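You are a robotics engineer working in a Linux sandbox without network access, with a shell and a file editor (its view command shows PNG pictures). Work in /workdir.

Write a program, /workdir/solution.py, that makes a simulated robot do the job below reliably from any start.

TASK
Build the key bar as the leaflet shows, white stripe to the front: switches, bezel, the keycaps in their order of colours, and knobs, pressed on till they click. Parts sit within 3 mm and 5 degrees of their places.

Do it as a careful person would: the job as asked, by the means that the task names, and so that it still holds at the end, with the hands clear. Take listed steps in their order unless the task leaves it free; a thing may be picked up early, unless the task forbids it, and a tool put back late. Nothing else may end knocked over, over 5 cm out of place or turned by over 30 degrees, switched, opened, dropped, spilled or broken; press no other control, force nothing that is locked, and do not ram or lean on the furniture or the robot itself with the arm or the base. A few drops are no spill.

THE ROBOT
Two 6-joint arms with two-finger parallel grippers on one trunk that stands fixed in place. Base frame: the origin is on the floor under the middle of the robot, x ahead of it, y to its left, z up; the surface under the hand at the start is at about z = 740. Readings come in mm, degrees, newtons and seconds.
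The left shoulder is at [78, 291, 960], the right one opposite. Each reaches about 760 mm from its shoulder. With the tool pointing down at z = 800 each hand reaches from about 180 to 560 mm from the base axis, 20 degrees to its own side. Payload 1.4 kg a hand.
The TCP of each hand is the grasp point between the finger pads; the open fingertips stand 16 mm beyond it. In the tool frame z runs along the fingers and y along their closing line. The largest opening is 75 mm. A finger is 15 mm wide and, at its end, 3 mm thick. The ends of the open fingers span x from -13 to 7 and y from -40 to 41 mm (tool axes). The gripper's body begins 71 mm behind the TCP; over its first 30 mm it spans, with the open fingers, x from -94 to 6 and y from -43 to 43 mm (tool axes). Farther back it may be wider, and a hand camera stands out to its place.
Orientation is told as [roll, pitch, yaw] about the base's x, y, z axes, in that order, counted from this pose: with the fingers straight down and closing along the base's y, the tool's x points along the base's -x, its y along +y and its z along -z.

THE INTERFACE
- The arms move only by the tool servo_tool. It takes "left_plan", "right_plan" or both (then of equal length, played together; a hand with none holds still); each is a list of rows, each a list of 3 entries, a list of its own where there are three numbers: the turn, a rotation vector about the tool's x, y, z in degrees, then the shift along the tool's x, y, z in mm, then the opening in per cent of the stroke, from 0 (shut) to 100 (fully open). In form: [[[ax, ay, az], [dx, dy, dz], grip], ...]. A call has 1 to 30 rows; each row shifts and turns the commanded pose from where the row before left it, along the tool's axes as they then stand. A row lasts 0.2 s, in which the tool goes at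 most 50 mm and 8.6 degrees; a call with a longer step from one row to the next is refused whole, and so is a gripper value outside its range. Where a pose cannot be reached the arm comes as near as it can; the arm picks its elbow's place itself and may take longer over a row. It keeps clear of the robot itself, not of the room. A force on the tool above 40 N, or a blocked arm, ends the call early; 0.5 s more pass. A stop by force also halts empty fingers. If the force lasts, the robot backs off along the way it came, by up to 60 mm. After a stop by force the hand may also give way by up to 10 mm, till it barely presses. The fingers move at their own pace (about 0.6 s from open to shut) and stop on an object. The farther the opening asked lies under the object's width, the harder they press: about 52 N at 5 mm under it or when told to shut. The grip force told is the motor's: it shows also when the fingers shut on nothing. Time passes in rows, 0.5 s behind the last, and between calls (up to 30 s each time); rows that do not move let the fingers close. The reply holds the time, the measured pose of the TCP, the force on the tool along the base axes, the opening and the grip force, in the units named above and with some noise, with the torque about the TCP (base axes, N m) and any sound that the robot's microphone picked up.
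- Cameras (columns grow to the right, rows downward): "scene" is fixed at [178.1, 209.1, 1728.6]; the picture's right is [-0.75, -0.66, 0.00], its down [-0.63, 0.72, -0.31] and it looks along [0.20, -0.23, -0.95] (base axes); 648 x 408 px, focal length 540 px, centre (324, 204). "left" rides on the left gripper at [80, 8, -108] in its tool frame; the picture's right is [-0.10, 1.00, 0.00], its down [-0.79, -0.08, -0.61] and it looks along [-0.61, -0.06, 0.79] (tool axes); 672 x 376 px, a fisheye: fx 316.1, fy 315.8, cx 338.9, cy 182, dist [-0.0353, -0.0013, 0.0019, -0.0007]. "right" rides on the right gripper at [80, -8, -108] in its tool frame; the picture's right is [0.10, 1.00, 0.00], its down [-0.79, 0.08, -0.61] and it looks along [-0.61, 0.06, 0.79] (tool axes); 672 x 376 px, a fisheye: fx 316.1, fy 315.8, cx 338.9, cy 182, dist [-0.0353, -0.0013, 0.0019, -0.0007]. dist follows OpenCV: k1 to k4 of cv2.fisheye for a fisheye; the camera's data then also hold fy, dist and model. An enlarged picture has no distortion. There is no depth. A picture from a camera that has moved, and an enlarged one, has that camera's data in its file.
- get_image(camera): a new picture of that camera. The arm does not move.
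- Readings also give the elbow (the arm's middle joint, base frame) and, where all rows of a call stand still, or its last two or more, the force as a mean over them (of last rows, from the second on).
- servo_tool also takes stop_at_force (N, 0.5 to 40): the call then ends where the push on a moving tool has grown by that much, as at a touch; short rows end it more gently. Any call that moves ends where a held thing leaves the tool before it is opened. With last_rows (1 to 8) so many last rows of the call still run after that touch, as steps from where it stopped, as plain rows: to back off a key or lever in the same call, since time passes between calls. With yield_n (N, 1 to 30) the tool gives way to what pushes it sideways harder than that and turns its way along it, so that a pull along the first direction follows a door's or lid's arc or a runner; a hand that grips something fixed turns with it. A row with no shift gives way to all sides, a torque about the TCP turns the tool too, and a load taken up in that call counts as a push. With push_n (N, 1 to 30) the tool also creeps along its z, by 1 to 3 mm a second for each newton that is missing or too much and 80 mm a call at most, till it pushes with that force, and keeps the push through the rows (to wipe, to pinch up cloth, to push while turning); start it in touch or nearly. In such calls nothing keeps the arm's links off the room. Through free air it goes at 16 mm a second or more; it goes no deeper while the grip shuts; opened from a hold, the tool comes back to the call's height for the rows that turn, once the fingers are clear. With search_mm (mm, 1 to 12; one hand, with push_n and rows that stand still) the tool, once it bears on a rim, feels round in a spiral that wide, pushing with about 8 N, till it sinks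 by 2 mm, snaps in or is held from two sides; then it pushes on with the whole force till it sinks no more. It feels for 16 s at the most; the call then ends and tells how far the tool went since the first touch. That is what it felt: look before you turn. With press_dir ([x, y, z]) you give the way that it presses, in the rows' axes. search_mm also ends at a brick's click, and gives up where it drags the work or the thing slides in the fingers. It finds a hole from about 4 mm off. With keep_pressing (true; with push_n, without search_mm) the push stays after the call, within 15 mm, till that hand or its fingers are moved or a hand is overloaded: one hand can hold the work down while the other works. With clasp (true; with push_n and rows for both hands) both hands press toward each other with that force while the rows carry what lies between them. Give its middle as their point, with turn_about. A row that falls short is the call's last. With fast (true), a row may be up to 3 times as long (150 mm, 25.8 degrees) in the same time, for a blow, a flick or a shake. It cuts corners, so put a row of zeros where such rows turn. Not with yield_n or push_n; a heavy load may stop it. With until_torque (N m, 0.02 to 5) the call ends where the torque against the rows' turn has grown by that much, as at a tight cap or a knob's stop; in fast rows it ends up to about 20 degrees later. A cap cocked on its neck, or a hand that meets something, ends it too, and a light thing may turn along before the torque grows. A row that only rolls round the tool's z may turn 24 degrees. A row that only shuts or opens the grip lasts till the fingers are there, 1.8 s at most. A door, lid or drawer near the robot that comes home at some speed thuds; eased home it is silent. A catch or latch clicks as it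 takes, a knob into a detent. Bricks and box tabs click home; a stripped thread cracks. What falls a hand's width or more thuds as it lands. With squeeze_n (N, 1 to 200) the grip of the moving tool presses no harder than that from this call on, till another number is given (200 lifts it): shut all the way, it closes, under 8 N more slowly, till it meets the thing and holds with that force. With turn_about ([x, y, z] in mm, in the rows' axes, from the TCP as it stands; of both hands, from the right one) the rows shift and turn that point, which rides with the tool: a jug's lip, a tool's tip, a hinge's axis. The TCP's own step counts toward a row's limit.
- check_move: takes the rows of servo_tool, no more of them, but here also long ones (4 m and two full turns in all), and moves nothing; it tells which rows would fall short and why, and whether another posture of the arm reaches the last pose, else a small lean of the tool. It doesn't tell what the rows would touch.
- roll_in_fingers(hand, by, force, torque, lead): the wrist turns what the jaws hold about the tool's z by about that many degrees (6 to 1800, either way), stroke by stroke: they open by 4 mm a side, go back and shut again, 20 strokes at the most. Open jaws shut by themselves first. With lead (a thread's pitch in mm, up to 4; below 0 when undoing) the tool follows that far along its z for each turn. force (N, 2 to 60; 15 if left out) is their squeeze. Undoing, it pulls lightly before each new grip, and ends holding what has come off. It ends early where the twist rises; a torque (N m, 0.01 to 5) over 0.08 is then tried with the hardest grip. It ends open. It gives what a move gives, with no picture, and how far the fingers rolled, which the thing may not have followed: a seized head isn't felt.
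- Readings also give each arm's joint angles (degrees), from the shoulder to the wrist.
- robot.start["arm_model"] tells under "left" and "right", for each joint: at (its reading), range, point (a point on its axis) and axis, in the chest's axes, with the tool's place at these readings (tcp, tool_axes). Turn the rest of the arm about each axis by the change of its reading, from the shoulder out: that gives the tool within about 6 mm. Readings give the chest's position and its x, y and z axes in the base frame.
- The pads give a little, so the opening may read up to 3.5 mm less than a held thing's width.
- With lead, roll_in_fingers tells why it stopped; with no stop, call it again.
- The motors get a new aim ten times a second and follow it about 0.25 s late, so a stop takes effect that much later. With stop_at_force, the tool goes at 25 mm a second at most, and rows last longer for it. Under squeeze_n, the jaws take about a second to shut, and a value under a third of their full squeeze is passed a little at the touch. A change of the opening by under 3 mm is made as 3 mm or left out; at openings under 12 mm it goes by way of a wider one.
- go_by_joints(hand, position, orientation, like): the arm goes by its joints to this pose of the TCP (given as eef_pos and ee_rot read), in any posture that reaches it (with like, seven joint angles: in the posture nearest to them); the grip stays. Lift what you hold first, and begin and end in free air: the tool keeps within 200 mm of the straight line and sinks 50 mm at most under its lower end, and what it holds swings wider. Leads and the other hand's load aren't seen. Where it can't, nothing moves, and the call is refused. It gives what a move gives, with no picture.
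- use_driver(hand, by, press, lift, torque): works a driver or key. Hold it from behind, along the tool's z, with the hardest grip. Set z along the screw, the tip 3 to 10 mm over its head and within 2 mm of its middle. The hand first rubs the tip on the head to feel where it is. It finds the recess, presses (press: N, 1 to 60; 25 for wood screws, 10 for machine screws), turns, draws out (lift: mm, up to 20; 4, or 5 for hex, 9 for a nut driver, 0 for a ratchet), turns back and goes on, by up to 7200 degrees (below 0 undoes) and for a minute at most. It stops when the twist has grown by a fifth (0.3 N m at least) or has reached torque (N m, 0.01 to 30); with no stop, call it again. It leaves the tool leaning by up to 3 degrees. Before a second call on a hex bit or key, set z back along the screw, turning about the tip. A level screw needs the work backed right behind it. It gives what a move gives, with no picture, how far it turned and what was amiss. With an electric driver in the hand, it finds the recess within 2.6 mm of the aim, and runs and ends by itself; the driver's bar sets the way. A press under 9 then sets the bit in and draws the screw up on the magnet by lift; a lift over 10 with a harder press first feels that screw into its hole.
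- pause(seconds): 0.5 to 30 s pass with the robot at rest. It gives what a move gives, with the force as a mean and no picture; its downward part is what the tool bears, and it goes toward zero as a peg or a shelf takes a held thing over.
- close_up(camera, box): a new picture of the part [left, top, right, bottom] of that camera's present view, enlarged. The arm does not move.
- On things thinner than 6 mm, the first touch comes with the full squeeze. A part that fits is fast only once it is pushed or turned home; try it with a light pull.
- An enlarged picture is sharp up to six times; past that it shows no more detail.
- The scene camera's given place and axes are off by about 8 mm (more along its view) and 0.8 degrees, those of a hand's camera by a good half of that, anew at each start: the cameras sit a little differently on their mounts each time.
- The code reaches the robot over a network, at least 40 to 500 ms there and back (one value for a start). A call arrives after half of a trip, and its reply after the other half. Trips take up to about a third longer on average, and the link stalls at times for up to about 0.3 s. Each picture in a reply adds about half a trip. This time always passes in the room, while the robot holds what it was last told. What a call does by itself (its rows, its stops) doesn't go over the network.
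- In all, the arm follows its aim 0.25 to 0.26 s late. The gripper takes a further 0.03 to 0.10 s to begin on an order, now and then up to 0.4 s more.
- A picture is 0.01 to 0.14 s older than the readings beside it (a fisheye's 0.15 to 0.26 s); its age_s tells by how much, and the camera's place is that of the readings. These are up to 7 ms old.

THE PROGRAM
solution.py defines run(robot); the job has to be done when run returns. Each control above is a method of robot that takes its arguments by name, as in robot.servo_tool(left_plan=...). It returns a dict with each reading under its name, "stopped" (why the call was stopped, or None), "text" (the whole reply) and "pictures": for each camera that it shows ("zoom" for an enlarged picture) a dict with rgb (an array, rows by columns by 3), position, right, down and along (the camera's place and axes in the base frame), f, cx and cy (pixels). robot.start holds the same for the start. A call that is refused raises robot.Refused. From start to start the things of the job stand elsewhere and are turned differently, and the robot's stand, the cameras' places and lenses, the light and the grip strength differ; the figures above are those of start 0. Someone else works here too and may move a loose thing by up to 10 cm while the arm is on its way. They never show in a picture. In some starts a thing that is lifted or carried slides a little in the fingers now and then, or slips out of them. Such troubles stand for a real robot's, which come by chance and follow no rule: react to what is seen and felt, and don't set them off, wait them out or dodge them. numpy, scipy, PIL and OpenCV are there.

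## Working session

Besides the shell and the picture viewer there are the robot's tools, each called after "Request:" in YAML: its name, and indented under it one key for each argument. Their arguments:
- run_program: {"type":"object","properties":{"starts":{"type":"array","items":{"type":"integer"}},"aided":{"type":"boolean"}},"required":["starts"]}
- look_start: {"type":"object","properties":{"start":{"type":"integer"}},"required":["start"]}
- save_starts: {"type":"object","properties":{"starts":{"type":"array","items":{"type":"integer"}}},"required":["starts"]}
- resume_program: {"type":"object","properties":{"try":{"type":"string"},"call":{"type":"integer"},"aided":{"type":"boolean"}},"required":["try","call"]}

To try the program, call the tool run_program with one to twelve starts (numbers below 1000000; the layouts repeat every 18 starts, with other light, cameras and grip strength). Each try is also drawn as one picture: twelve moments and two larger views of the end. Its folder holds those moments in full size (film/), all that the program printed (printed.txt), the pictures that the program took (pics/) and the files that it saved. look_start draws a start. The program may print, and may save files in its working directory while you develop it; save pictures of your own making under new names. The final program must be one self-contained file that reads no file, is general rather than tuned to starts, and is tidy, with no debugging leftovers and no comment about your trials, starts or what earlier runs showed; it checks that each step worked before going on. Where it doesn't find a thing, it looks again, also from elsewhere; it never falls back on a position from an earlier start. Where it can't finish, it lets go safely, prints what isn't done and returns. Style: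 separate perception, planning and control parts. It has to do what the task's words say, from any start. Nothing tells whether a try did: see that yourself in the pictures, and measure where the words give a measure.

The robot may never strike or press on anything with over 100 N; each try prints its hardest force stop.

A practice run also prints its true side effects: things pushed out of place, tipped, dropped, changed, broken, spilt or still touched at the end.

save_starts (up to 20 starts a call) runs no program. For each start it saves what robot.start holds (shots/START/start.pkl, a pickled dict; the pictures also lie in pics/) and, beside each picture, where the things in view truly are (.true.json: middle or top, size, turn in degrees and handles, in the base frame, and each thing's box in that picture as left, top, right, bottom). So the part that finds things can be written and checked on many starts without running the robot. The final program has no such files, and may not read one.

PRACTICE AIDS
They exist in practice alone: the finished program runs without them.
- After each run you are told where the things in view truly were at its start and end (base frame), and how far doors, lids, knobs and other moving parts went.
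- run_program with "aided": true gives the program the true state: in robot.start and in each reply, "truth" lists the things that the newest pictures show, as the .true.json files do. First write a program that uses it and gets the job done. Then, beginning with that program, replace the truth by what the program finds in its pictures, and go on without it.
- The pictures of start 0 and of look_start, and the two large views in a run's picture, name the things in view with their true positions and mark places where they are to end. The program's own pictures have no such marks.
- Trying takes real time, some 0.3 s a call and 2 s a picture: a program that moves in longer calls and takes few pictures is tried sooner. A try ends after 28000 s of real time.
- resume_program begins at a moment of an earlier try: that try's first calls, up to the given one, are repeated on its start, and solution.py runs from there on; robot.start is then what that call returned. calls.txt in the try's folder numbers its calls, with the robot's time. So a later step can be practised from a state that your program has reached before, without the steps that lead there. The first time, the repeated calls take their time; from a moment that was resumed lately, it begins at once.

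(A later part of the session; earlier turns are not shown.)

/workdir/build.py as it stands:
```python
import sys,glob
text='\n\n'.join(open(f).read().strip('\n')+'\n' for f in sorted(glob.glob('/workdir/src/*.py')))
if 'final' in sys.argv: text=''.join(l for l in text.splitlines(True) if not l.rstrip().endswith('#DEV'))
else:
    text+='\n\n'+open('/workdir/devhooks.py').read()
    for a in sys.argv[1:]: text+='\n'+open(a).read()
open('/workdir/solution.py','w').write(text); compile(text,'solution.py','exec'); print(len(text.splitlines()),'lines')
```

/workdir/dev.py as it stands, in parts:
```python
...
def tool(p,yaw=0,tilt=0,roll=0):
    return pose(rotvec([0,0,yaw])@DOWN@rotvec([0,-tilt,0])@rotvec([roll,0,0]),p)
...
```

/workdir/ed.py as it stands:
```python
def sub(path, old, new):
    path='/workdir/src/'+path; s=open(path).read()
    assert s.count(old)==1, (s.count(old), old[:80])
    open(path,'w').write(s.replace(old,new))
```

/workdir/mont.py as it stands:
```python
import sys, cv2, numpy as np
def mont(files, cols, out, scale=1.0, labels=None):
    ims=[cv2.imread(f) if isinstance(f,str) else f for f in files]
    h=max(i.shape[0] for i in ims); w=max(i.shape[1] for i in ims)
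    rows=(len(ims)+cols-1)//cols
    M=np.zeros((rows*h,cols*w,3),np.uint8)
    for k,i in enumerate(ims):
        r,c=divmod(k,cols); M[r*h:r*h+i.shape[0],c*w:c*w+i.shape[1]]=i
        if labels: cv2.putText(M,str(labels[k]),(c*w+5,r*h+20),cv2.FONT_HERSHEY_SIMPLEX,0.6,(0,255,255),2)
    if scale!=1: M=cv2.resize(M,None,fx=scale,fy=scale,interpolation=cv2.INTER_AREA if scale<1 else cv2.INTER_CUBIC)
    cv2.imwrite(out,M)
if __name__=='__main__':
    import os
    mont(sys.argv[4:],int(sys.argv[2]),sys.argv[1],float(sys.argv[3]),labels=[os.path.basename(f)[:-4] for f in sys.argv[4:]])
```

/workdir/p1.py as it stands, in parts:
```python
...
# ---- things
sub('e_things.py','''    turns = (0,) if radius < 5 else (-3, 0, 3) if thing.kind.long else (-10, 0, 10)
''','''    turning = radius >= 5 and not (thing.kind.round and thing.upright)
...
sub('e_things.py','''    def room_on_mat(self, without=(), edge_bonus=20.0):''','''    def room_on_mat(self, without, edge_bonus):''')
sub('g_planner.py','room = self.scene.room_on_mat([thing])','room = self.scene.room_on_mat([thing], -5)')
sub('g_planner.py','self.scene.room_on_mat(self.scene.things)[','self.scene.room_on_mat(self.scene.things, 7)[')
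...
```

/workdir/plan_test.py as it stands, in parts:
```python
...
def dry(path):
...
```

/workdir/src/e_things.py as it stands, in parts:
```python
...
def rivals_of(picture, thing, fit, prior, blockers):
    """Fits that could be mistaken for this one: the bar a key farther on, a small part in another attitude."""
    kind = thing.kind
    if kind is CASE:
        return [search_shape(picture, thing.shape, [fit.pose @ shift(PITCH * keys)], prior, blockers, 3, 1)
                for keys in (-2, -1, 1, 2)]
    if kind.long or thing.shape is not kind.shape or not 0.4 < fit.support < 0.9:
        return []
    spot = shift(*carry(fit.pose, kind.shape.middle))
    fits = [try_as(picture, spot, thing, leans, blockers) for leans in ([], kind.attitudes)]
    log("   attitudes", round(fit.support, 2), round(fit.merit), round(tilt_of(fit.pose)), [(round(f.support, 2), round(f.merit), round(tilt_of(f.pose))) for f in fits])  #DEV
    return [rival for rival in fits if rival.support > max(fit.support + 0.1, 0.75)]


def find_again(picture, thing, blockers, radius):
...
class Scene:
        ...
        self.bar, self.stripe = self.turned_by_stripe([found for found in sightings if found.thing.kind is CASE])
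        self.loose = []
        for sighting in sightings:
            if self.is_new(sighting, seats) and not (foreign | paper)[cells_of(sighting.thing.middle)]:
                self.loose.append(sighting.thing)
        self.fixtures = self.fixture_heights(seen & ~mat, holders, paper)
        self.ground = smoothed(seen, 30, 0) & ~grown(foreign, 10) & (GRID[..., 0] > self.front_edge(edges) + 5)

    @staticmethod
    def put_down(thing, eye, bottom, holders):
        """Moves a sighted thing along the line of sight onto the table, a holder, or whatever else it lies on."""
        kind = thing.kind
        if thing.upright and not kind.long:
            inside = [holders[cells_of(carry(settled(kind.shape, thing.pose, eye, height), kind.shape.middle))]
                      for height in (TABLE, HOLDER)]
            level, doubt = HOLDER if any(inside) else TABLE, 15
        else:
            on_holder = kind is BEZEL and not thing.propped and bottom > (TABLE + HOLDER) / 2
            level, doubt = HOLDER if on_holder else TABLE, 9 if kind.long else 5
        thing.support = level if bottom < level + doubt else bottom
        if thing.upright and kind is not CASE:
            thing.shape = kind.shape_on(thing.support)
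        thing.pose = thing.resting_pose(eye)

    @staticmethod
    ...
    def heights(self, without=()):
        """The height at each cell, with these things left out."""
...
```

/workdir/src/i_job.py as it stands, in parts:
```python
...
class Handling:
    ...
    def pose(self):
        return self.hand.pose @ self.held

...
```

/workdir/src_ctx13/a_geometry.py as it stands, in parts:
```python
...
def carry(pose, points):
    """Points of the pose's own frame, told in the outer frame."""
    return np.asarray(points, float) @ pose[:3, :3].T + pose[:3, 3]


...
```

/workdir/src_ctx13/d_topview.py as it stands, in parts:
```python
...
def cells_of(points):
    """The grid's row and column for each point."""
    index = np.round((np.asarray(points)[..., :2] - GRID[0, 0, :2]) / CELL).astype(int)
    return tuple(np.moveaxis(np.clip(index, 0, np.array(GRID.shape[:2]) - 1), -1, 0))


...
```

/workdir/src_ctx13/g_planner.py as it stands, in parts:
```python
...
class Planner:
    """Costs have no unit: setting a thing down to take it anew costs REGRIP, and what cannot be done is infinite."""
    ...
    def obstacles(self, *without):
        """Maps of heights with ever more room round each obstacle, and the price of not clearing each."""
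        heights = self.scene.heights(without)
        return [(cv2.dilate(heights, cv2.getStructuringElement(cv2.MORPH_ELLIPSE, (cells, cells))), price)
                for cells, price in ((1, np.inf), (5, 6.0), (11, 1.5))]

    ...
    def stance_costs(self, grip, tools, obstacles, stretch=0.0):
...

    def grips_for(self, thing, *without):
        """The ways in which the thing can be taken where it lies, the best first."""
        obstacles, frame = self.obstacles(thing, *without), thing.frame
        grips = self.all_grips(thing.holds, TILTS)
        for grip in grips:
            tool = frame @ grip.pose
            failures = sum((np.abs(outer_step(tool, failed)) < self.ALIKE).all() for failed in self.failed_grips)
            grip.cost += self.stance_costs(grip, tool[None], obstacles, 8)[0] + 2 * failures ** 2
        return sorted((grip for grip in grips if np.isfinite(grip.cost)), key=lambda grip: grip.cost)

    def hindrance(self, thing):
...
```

```bash
cd /workdir && f=runs/056_start133/log.txt; n=$(grep -n SETBACK $f | head -1 | cut -d: -f1); sed -n "$((n-46)),$((n))p" $f | grep -v '>' | sed 's/  */ /g' | cut -c1-150; echo ------; f=runs/056_start135/log.txt; for n in $(grep -n SETBACK $f | cut -d: -f1); do sed -n "$((n-22)),$((n))p" $f | sed 's/  */ /g' | cut -c1-150; echo; done
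```

```text
TAKE switch [391.95 248.07 748.34] yaw 135.9 tilt 93.4 left x 0 tilt -20 joints [ 26.03 43.63 106.89 39.61 107.69 -64.08]
 267.5 l n6 [388. 239.4 795.1] F [-0. -1. 0.] w 27.5 
 attitudes 0.79 73 98 [(0.53, 57, 15), (0.93, 87, 78)]
 rivals [1.19]
 located switch [ 3.52 1.59 0.86 -15.74 -1.97 -0.1 ] 0.93 89
 272.1 l n10 [390.7 239.5 766.9] F [ 1. -0. -0.] w 27.5 
 trim [-1.4 0.27 1.27] [ 0.7 -0.14 -0.64]
 located switch [ -1.08 -3.71 -13.96 1.15 2.78 -1.01] 0.83 68
 pick miss [-0.13 4.18 15.63 0.03 0.26 1.16]
 275.9 l n10 [390.8 236. 756.8] F [-1. 1. 3.] w 27.5 
 trim [-0.23 0.8 5.38] [ 0.81 -0.54 -3.14]
 located switch [-0.32 -1.8 -0.46 0.09 3.33 -1.27] 0.82 69
 pick miss [ 0.35 2.64 6.25 -0.06 -0.03 1.84]
 279.3 l n10 [391. 233.3 756.5] F [-1. 1. 2.] w 27.5 
 trim [0.6 0.09 5.93] [ 0.52 -0.58 -5.64]
 located switch [-0.38 0.44 1.18 1.24 3.68 -0.73] 0.87 76
 pick miss [ 0.99 -0.48 5.19 0.13 -0.11 0.78]
 282.8 l n10 [390.5 235.1 756.5] F [-2. -0. 4.] w 27.5 
 trim [0.37 1.51 5.25] [ 0.33 -1.34 -8.14]
 located switch [0.21 1.89 0.79 0.47 1.18 0. ] 0.89 78
 pick miss [ 0.31 -0.61 4.53 0.61 -0.21 -0.35]
 286.1 l n10 [390.9 235. 756.2] F [-3. -0. 6.] w 27.8 
 trim [ 0.89 -0.31 4.33] [-0.12 -1.18 -9. ]
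 located switch [-0.23 0.75 0.4 0.5 -0.62 0.19] 0.89 77
 pick miss [ 0.93 -1.44 3.79 1.01 -0.23 -0.86]
 289.6 l n10 [390.6 235.9 756.3] F [-1. -1. 4.] w 27.5 
 trim [ 0.77 -0.35 3.92] [-0.5 -1.01 -9. ]
 located switch [ 0.63 -0.58 -0.31 -1.09 0.32 0.03] 0.88 77
 pick miss [-0.02 -0. 4.18 0.4 -0.2 -0.24]
 292.9 l n10 [391.2 236.1 756.4] F [-2. -0. 4.] w 27.5 
 trim [0.72 0.58 4.38] [-0.86 -1.29 -9. ]
 located switch [-0.47 0.11 -0.05 0.64 0.05 -0.22] 0.89 78
 pick miss [ 1.09 0.1 4.35 0.99 -0.51 -0.57]
 296.4 l n10 [389.4 235.4 756. ] F [-2. -1. 8.] w 27.3 
 trim [-0.56 -0.44 4.06] [-0.58 -1.08 -9. ]
 located switch [ 0.52 -0.01 0.12 0.03 -0.68 0.3 ] 0.88 77
 pick miss [-1.24 -0.56 3.78 0.92 -0.13 -0.85]
SETBACK the fingers did not come round the switch
------
 465.0 l n10 [458.9 -16.5 770.9] F [-1. 0. -0.] w 27.4 
 trim [-2.09 0.4 0.77] [ 1.86 -0.41 -1.37]
 located switch [-3.23 -2.08 -0.7 3.14 20.52 -0.39] 0.86 31
 > 201_locate
 pick miss [-0.47 4.4 0.96 -0.09 0.55 -0. ]
 468.2 l n10 [458.5 -20.1 769.9] F [-1. 1. 0.] w 27.4 
 trim [-1.39 0.02 -0.19] [ 2.55 -0.42 -1.28]
 located switch [-1.07 4.69 2.54 1.5 -3.94 1.08] 0.55 32
 > 202_locate
 pick miss [-2.33 -3.14 -2.13 0.13 0.6 -0.27]
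 471.8 l n10 [459.4 -17.9 772.8] F [-1. 1. 0.] w 27.4 
 trim [-0.49 -1.72 0.74] [ 2.8 0.44 -1.65]
 located switch [-3.37 2.7 4.93 -2.17 -7.66 -0.62] 0.57 53
 > 203_locate
 pick miss [-2.31 -2.67 -3.25 -0.16 0.46 0.02]
 475.3 l n10 [462.7 -17.4 778.7] F [-0. -0. 1.] w 27.4 
 trim [ 2.31 -1.21 2.74] [ 1.64 1.05 -3.02]
 located switch [ 3.29 -0.41 3.91 -0.34 0.3 0.6 ] 0.48 64
 > 204_locate
 attitudes 0.41 21 106 [(0.38, 20, 1), (0.53, 13, 88)]
 located switch [17.49 1.19 -0.8 -1.34 -7.7 11.26] 0.41 38
 > 205_locate
SETBACK the switch is not where it was

THING case [404.75 -93.27 760. ] yaw -90.1 tilt 0.0 740.0
work spot [404.75 -93.27 760. ] yaw -90.1 tilt 0.0 7.1 stay 7.1
SEAT 5 switch 598.1
PLAN 6.8 stage [402.4 64.4 745.81] yaw -135.0 tilt 12.0
 610.9 r n6 [ 272.1 -413.9 966. ] F [ 2. -1. 1.] w 0.0 
TAKE switch [470.94 -5.91 755.31] yaw 11.7 tilt 93.9 left x 0 tilt 48 joints [ 43.73 45.1 107.3 -14.36 113.52 23.65]
 615.4 l n19 [457.2 -4.2 816.1] F [-1. 1. 1.] w 28.1 
 attitudes 0.86 112 99 [(0.47, 32, 7), (0.85, 110, 100)]
 located switch [ 1.01 -11.94 -3.83 -2.97 -5.06 0.01] 0.86 117
 > 251_locate
 619.7 l n10 [460.2 -16.4 769.8] F [ 1. -0. 0.] w 28.1 
 trim [-0.74 -1.22 -0.57] [ 2.01 1.65 -2.74]
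 located switch [-7.28 3.35 4.95 -2.19 -6.9 -0.9 ] 0.63 49
 > 252_locate
 pick miss [-2.02 -1.67 -4.23 0.06 0.42 -0.49]
 623.2 l n10 [462. -15.7 773.9] F [-1. 1. 1.] w 28.1 
 trim [ 0.42 -1.02 -0.08] [ 1.8 2.16 -2.7 ]
 located switch [0.69 1.08 0.51 1.05 0.9 0.99] 0.47 42
 > 253_locate
 attitudes 0.48 25 98 [(0.53, 36, 5), (0.46, 28, 99)]
 located switch [ 21.9 0.75 -1. -0.08 1.26 -10.82] 0.48 37
 > 254_locate
SETBACK the switch is not where it was
```

```bash
cd /workdir && f=runs/056_start133/log.txt; n=$(grep -n SETBACK $f | head -1 | cut -d: -f1); S=$(sed -n "$((n-50)),$((n))p" $f | grep '> ' | awk '{print $2}' | grep locate | head -4); G=runs/056_start135; python3 mont.py view/m.png 4 0.58 $(for s in $S; do echo runs/056_start133/$s.jpg; done) $G/199_locate.jpg $G/200_locate.jpg $G/201_locate.jpg $G/202_locate.jpg $G/203_locate.jpg $G/204_locate.jpg $G/251_locate.jpg $G/252_locate.jpg; grep -n 'THING switch\|^TAKE switch\|^PLAN' $f | tail -12 | cut -c1-150;  grep -n 'THING switch\|^TAKE switch\|^PLAN\|SETB' $G/log.txt | tail -22 | cut -c1-150
```

```text
853:PLAN 4.7 stage [468.  -2. 740.] yaw -135.0 tilt 0.0
899:PLAN 0.2 last [324.47 268.61 768.11] yaw -90.7 tilt 0.5
942:PLAN 4.1 stage [424. -24. 740.] yaw -45.0 tilt 0.0
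973:PLAN 0.0 last [324.08 248.89 768.11] yaw -0.6 tilt 0.2
1013:PLAN 4.0 stage [490.  64. 740.] yaw 60.0 tilt 0.0
1041:PLAN 0.0 last [324.01 227.68 768.37] yaw -90.7 tilt 0.8
1084:PLAN 0.0 last [322.98 210.3  768.04] yaw 179.3 tilt 0.6
1137:PLAN 3.4 stage [380. -68. 740.] yaw -135.0 tilt 0.0
1171:PLAN 0.0 last [322.32 191.15 767.64] yaw 89.3 tilt 0.5
1225:PLAN 0.0 last [323.65 318.06 767.19] yaw 44.4 tilt 0.5
1271:PLAN 5.3 stage [468.  20. 740.] yaw -120.0 tilt 0.0
1310:PLAN 0.0 last [324.23 158.95 769.64] yaw 89.3 tilt 0.9
765:PLAN 6.8 stage [380.4   64.4  745.81] yaw -135.0 tilt 12.0
767:TAKE switch [472.17 -10.69 748.16] yaw 17.2 tilt 94.0 left x 0 tilt 48 joints [ 44.17  46.93 105.79 -14.39 114.11  24.37]
799:SETBACK the switch is not where it was
929:THING switch [470.94  -5.91 755.31] yaw 11.7 tilt 93.9 747.2150663366832
935:PLAN 6.8 stage [402.4   64.4  745.81] yaw -135.0 tilt 12.0
937:TAKE switch [470.94  -5.91 755.31] yaw 11.7 tilt 93.9 left x 0 tilt 48 joints [ 43.73  45.1  107.3  -14.36 113.52  23.65]
954:SETBACK the switch is not where it was
1081:THING switch [471.24  -5.66 756.07] yaw 19.2 tilt 94.2 747.8671129857701
1087:PLAN 7.2 stage [402.78  64.78 746.76] yaw -135.0 tilt 24.0
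1089:TAKE switch [471.24  -5.66 756.07] yaw 19.2 tilt 94.2 left x 0 tilt 40 joints [ 42.2   46.27  98.85   0.38 109.46  25.52]
1123:PLAN 0.3 last [ 408.6 -143.9  760. ] yaw 0.0 tilt 0.0
1125:TAKE switch [401.69  65.52 744.6 ] yaw -135.2 tilt 0.0 right x 0 tilt 0 joints [41.95 68.34 50.44 62.06 89.48 87.12]
1185:PLAN 19.3 stage [555.66 151.41 746.21] yaw -30.0 tilt 15.0
1214:PLAN 4.3 last [405.22 -90.85 760.26] yaw -89.7 tilt 0.4
1267:PLAN 0.0 last [401.46 -45.   769.13] yaw 89.9 tilt 0.2
1307:PLAN 0.0 last [404.   -61.99 767.32] yaw 90.5 tilt 0.8
1351:PLAN 0.0 last [404.3  -81.42 767.03] yaw -89.7 tilt 1.0
1404:PLAN 0.0 last [ 405.23 -100.44  767.14] yaw 0.3 tilt 1.4
1442:PLAN 0.1 last [ 405.14 -119.58  767.69] yaw 90.5 tilt 0.9
1485:PLAN 0.0 last [ 405.39 -138.7   767.46] yaw 0.0 tilt 0.8
1541:PLAN 0.9 last [405.19 -10.76 766.69] yaw 150.1 tilt 0.7
1580:PLAN 1.0 last [ 404.94 -171.54  768.36] yaw -29.9 tilt 1.3
```

View /workdir/view/m.png

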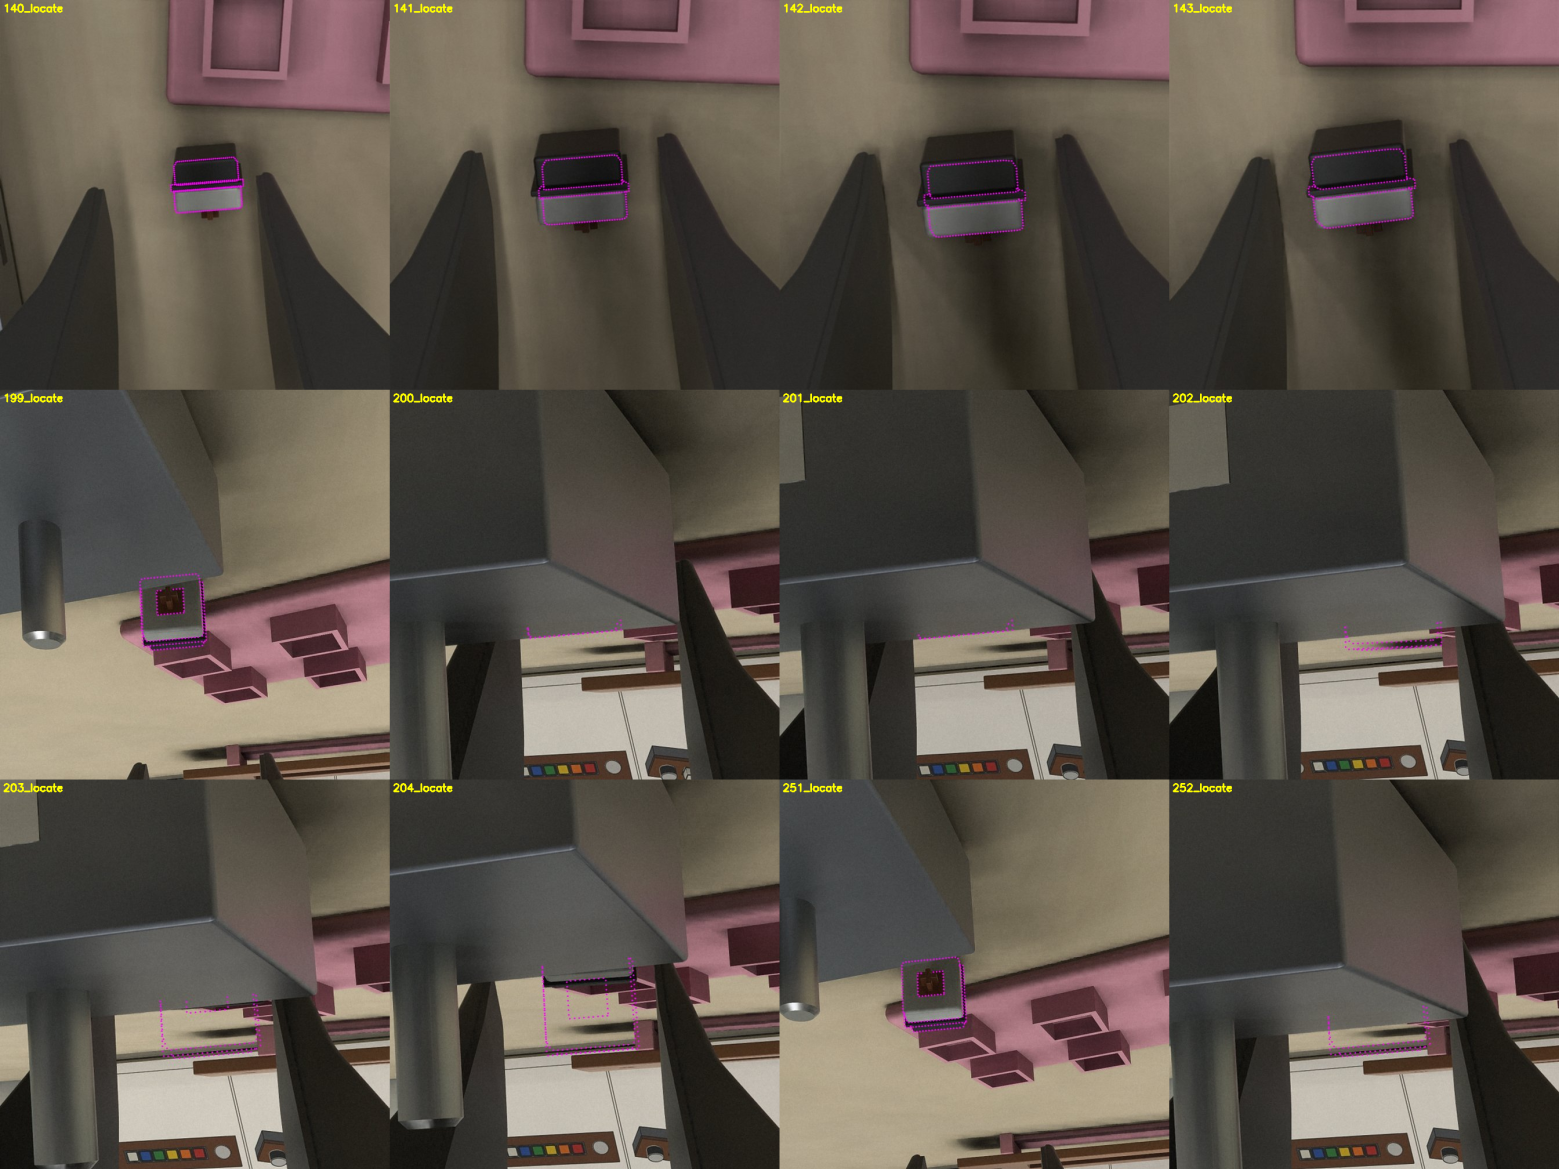

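```bash
cd /workdir && cat > /tmp/e.py <<'E'
from ed import sub
sub('e_things.py','''    return [rival for rival in fits if rival.support > max(fit.support + 0.1, 0.75)]
''','''    return [rival for rival in fits
            if rival.support > max(fit.support + 0.1, 0.75) and rival.pose[:3, 2] @ fit.pose[:3, 2] < 0.8]
''')
sub('g_planner.py','''    def grips_for(self, thing, *without):
''','''    @staticmethod
    def blind(grip, frame, heights):
        """Whether something stands between the hand's camera and the hold."""
        hold = carry(frame, (grip.hold.x, 0, np.mean(grip.hold.heights)))
        sight = np.linspace(hold, (frame @ grip.pose @ grip.hand.mount)[:3, 3], 20)[3:]
        return (sight[:, 2] < heights[cells_of(sight)]).any()

    def grips_for(self, thing, *without):
''')
sub('g_planner.py','''            grip.cost += self.stance_costs(grip, tool[None], obstacles, 8)[0] + 2 * failures ** 2
''','''            grip.cost += self.stance_costs(grip, tool[None], obstacles, 8)[0] + 2 * failures ** 2
            grip.cost += 5 * self.blind(grip, frame, obstacles[0][0])
''')
E
cat plan_test.py; ls runs/056_start135/*scene.pkl; python3 plan_test.py $(ls runs/056_start135/*scene.pkl | head -2) 2>&1 | tail -30 | cut -c1-150 > /tmp/before.txt; PYTHONPATH=. python3 /tmp/e.py; python3 plan_test.py $(ls runs/056_start135/*scene.pkl | head -2) 2>&1 | tail -30 | cut -c1-150 > /tmp/after.txt; diff /tmp/before.txt /tmp/after.txt; tail -14 /tmp/after.txt
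```

```text
exec(open('/workdir/lib.py').read())
LOG_TO_STDOUT=True; SHOTS=False
KINDS={k.name:k for k in [CASE,BEZEL,SWITCH,KNOB,*CAPS.values()]}
class FakeRobot: pass
def load_scene(path):
    d=pickle.load(open(path,'rb')); n=int(path.split('start')[1].split('/')[0])%18
    r=FakeRobot(); r.start=pickle.load(open(f'/workdir/shots/{n}/start.pkl','rb'))
    hands=[Hand(Link(r),s) for s in ('left','right')]
    for h,(o,f) in zip(hands,d['cal']): h.offsets,h.arm.footing=o,f
    sc=Scene.__new__(Scene); sc.fixtures=d['fixtures'].astype(np.float32); sc.ground=d['ground']; sc.loose=[]
    for name,T,sup in d['things']:
        k=KINDS[name]
        if k is SWITCH and tilt_of(T)<20 and sup==740: sup=HOLDER; T=T.copy(); T[2,3]=HOLDER-0.3; T[:2,3]-=(8,0)
        t=Thing(k,k.shape_on(sup) if tilt_of(T)<25 else k.shape,T,sup)
        if k is CASE: sc.bar=t
        else: sc.loose.append(t)
    return hands,sc
def say(thing,m):
    g=m.grip
    print(f'  {thing.kind.name:14s}',P(thing.pose),g.hand.side,'x',g.hold.x,'tilt',g.tilt,'roll',g.hand.arm.joints_for(thing.frame@g.pose)[5].round(),'cost',round(m.cost,1),'LAST' if m.last else 'stage',P(m.goal))
def put(thing,goal):
    thing.shape=thing.shape if thing.kind is CASE else thing.kind.shape
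    thing.pose,thing.support=goal,TABLE
    if tilt_of(goal)<30: thing.pose=shift(*thing.middle[:2],TABLE)@turn(z=heading(thing.frame))@lying(thing.shape)
def fetch(pl,thing,place):
    for enough in (Planner.REGRIP,20,20,20,20,np.inf):
        m=pl.move_for(thing,place,enough); say(thing,m)
        if m.last: return m
        put(thing,m.goal)
    raise Setback('never')
def dry(path):
    hands,sc=load_scene(path); pl=Planner(hands,sc,[]); t0=time.time()
    spot=pl.work_spot(SEATS); print(' t',round(time.time()-t0,1))
    if spot is not None:
        for thing,b in pl.in_the_way(spot[None]).items():
            if b[0]: m=pl.move_aside(thing,spot); say(thing,m); put(thing,m.goal)
        put(sc.bar,fetch(pl,sc.bar,spot).goal)
    for i,seat in enumerate(SEATS):
        place=sc.bar.pose@seat.pose
        thing=pl.handiest(seat.kind,place); fetch(pl,thing,place); sc.loose.remove(thing); sc.bar.shape=bar_shape(SEATS[:i+1])
    print(' t',round(time.time()-t0,1))
if __name__=='__main__':
    for p in sys.argv[1:]:
        print(p)
        try: dry(p)
        except Setback as e: print('SETBACK',e)
runs/056_start135/097_scene.pkl
runs/056_start135/250_scene.pkl
runs/056_start135/299_scene.pkl
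1c1
<  t 5.4
---
>  t 6.1
12,13c12,13
<   switch         [472.17 -10.69 748.16] yaw 17.2 tilt 94.0 left x 0 tilt 48 roll 24.0 cost 6.8 stage [380.4   64.4  745.81] yaw -135.0 tilt 12.0
<   switch         [380.   64.  744.6] yaw -135.0 tilt 0.0 right x 0 tilt 0 roll 89.0 cost 0.0 LAST [ 400.   -137.62  760.  ] yaw 0.0 tilt 0.0
---
>   switch         [472.17 -10.69 748.16] yaw 17.2 tilt 94.0 right x 0 tilt 40 roll 46.0 cost 7.3 stage [468.28 -69.06 746.76] yaw 105.0 tilt 24.0
>   switch         [468.  -68.  744.6] yaw 105.0 tilt 0.0 right x 0 tilt 0 roll -70.0 cost 0.0 LAST [ 400.   -137.62  760.  ] yaw 90.0 tilt 0.0
24c24
<  t 17.9
---
>  t 18.7
27c27
<  t 3.3
---
>  t 3.0
  orange keycap  [ 441.67 -286.63  740.  ] yaw -28.5 tilt 0.0 right x 0 tilt 0 roll 28.0 cost 0.0 LAST [400.   -61.42 766.6 ] yaw 90.0 tilt 0.0
  yellow keycap  [ 479.13 -117.13  740.  ] yaw -80.4 tilt 0.0 right x 0 tilt 0 roll -70.0 cost 0.0 LAST [400.   -80.47 766.6 ] yaw -90.0 tilt 0.0
  green keycap   [ 515.48 -211.    740.  ] yaw -170.8 tilt 0.0 right x 0 tilt 0 roll 87.0 cost 0.0 LAST [400.   -99.53 766.6 ] yaw 0.0 tilt 0.0
  blue keycap    [ 534. -156.  740.] yaw -165.0 tilt 0.0 right x 0 tilt 0 roll 87.0 cost 0.0 LAST [ 400.   -118.58  766.6 ] yaw 0.0 tilt 0.0
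  white keycap   [ 447.91 -223.2   740.  ] yaw -156.6 tilt 0.0 right x 0 tilt 0 roll 72.0 cost 0.0 LAST [ 400.   -137.62  766.6 ] yaw 0.0 tilt 0.0
  knob           [ 577.57 -300.79  740.  ] yaw 175.8 tilt 0.0 right x 0 tilt 0 roll -95.0 cost 0.9 LAST [400.  -10.  766.7] yaw 165.0 tilt 0.0
  knob           [ 579.41 -236.33  740.  ] yaw -43.8 tilt 0.0 right x 0 tilt 0 roll 107.0 cost 1.2 LAST [ 400.  -170.   766.7] yaw 150.0 tilt 0.0
 t 18.7
runs/056_start135/250_scene.pkl
work spot [404.75 -93.27 760.  ] yaw -90.1 tilt 0.0 22.1 stay 22.1
 t 3.0
  switch         [470.94  -5.91 755.31] yaw 11.7 tilt 93.9 left x 0 tilt 48 roll 24.0 cost 6.8 stage [402.4   64.4  745.81] yaw -135.0 tilt 12.0
  switch         [402.   64.  744.6] yaw -135.0 tilt 0.0 right x 0 tilt 0 roll 87.0 cost 0.2 LAST [404.82 -45.65 760.  ] yaw -0.1 tilt 0.0
SETBACK the next switch was not found
```

```bash
cd /workdir && cat > t67.py <<'E'
import sys
args=sys.argv[1:]; sys.argv=sys.argv[:1]; __name__='x'
exec(open('/workdir/plan_test.py').read())
if args[0]=='off': Planner.blind=staticmethod(lambda *a:False)
for p in args[1:]:
    print(p)
    try: dry(p)
    except Setback as e: print('SETBACK',e)
E
F=$(for d in runs/055_start* runs/056_start*; do ls $d/*scene.pkl | head -1; done); (OMP_NUM_THREADS=1 python3 t67.py off $F | grep -v '^ t ' > /tmp/off.txt &  OMP_NUM_THREADS=1 python3 t67.py on $F | grep -v '^ t ' > /tmp/on.txt; wait); diff -F '^runs' -U0 /tmp/off.txt /tmp/on.txt | sed 's/  */ /g' | cut -c1-150 | head -60; grep -c SETBACK /tmp/off.txt /tmp/on.txt
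```

```text
--- /tmp/off.txt	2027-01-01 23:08:02.092169840 +0000
+++ /tmp/on.txt	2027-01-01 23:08:17.972170599 +0000
@@ -204,2 +204,2 @@ runs/055_start117/092_scene.pkl
- switch [472.35 -10.82 748.12] yaw -35.6 tilt 94.0 right x 0 tilt 48 roll 46.0 cost 6.8 stage [512.15 -68.54 745.81] yaw 105.0 tilt 12.0
- switch [512. -68. 744.6] yaw 105.0 tilt 0.0 right x 0 tilt 0 roll 98.0 cost 0.3 LAST [ 400. -137.62 760. ] yaw -90.0 tilt 0.0
+ switch [472.35 -10.82 748.12] yaw -35.6 tilt 94.0 right x 0 tilt 40 roll 47.0 cost 7.3 stage [468.28 -69.06 746.76] yaw 105.0 tilt 24.0
+ switch [468. -68. 744.6] yaw 105.0 tilt 0.0 right x 0 tilt 0 roll -70.0 cost 0.0 LAST [ 400. -137.62 760. ] yaw 90.0 tilt 0.0
@@ -506,2 +506,2 @@ runs/056_start135/097_scene.pkl
- switch [472.17 -10.69 748.16] yaw 17.2 tilt 94.0 left x 0 tilt 48 roll 24.0 cost 6.8 stage [380.4 64.4 745.81] yaw -135.0 tilt 12.0
- switch [380. 64. 744.6] yaw -135.0 tilt 0.0 right x 0 tilt 0 roll 89.0 cost 0.0 LAST [ 400. -137.62 760. ] yaw 0.0 tilt 0.0
+ switch [472.17 -10.69 748.16] yaw 17.2 tilt 94.0 right x 0 tilt 40 roll 46.0 cost 7.3 stage [468.28 -69.06 746.76] yaw 105.0 tilt 24.0
+ switch [468. -68. 744.6] yaw 105.0 tilt 0.0 right x 0 tilt 0 roll -70.0 cost 0.0 LAST [ 400. -137.62 760. ] yaw 90.0 tilt 0.0
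/tmp/off.txt:1
/tmp/on.txt:1
```

```bash
cd /workdir && grep -B8 SETBACK /tmp/on.txt | sed 's/  */ /g' | cut -c1-150; awk '/^runs/{r=$0} /SETBACK/{print r}' /tmp/on.txt
```

```text
work spot [380. 0. 760.] yaw -90.0 tilt 0.0 26.2 stay inf
 case [486.62 -44.31 760. ] yaw 48.8 tilt 0.0 right x 0 tilt 10 roll -17.0 cost 4.0 stage [468. -46. 760.] yaw -45.0 tilt 0.0
 case [468. -46. 760.] yaw -45.0 tilt 0.0 right x 0 tilt 0 roll -98.0 cost 0.5 LAST [380. 0. 760.] yaw -90.0 tilt 0.0
 switch [449.47 117.13 752.3 ] yaw -74.9 tilt 0.0 left x 0 tilt 0 roll -45.0 cost 0.0 LAST [380. 47.62 760. ] yaw -90.0 tilt 0.0
 switch [439.3 154.2 752.3] yaw -164.8 tilt 0.0 left x 0 tilt 0 roll -48.0 cost 0.0 LAST [380. 28.58 760. ] yaw 180.0 tilt 0.0
 switch [473.26 163.3 752.3 ] yaw -165.0 tilt 0.0 left x 0 tilt 0 roll -52.0 cost 0.1 LAST [380. 9.53 760. ] yaw 180.0 tilt 0.0
 switch [459.03 82.1 752.3 ] yaw -74.8 tilt 0.0 left x 0 tilt 0 roll -42.0 cost 0.2 LAST [380. -9.53 760. ] yaw -90.0 tilt 0.0
 switch [495.13 94.33 752.3 ] yaw -74.8 tilt 0.0 left x 0 tilt 0 roll -45.0 cost 1.2 LAST [380. -28.58 760. ] yaw -90.0 tilt 0.0
SETBACK the next switch was not found
runs/056_start120/091_scene.pkl
```

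```bash
cd /workdir && ls runs/056_start120/*scene.pkl; python3 build.py
```

```text
runs/056_start120/091_scene.pkl
runs/056_start120/124_scene.pkl
2572 lines
```

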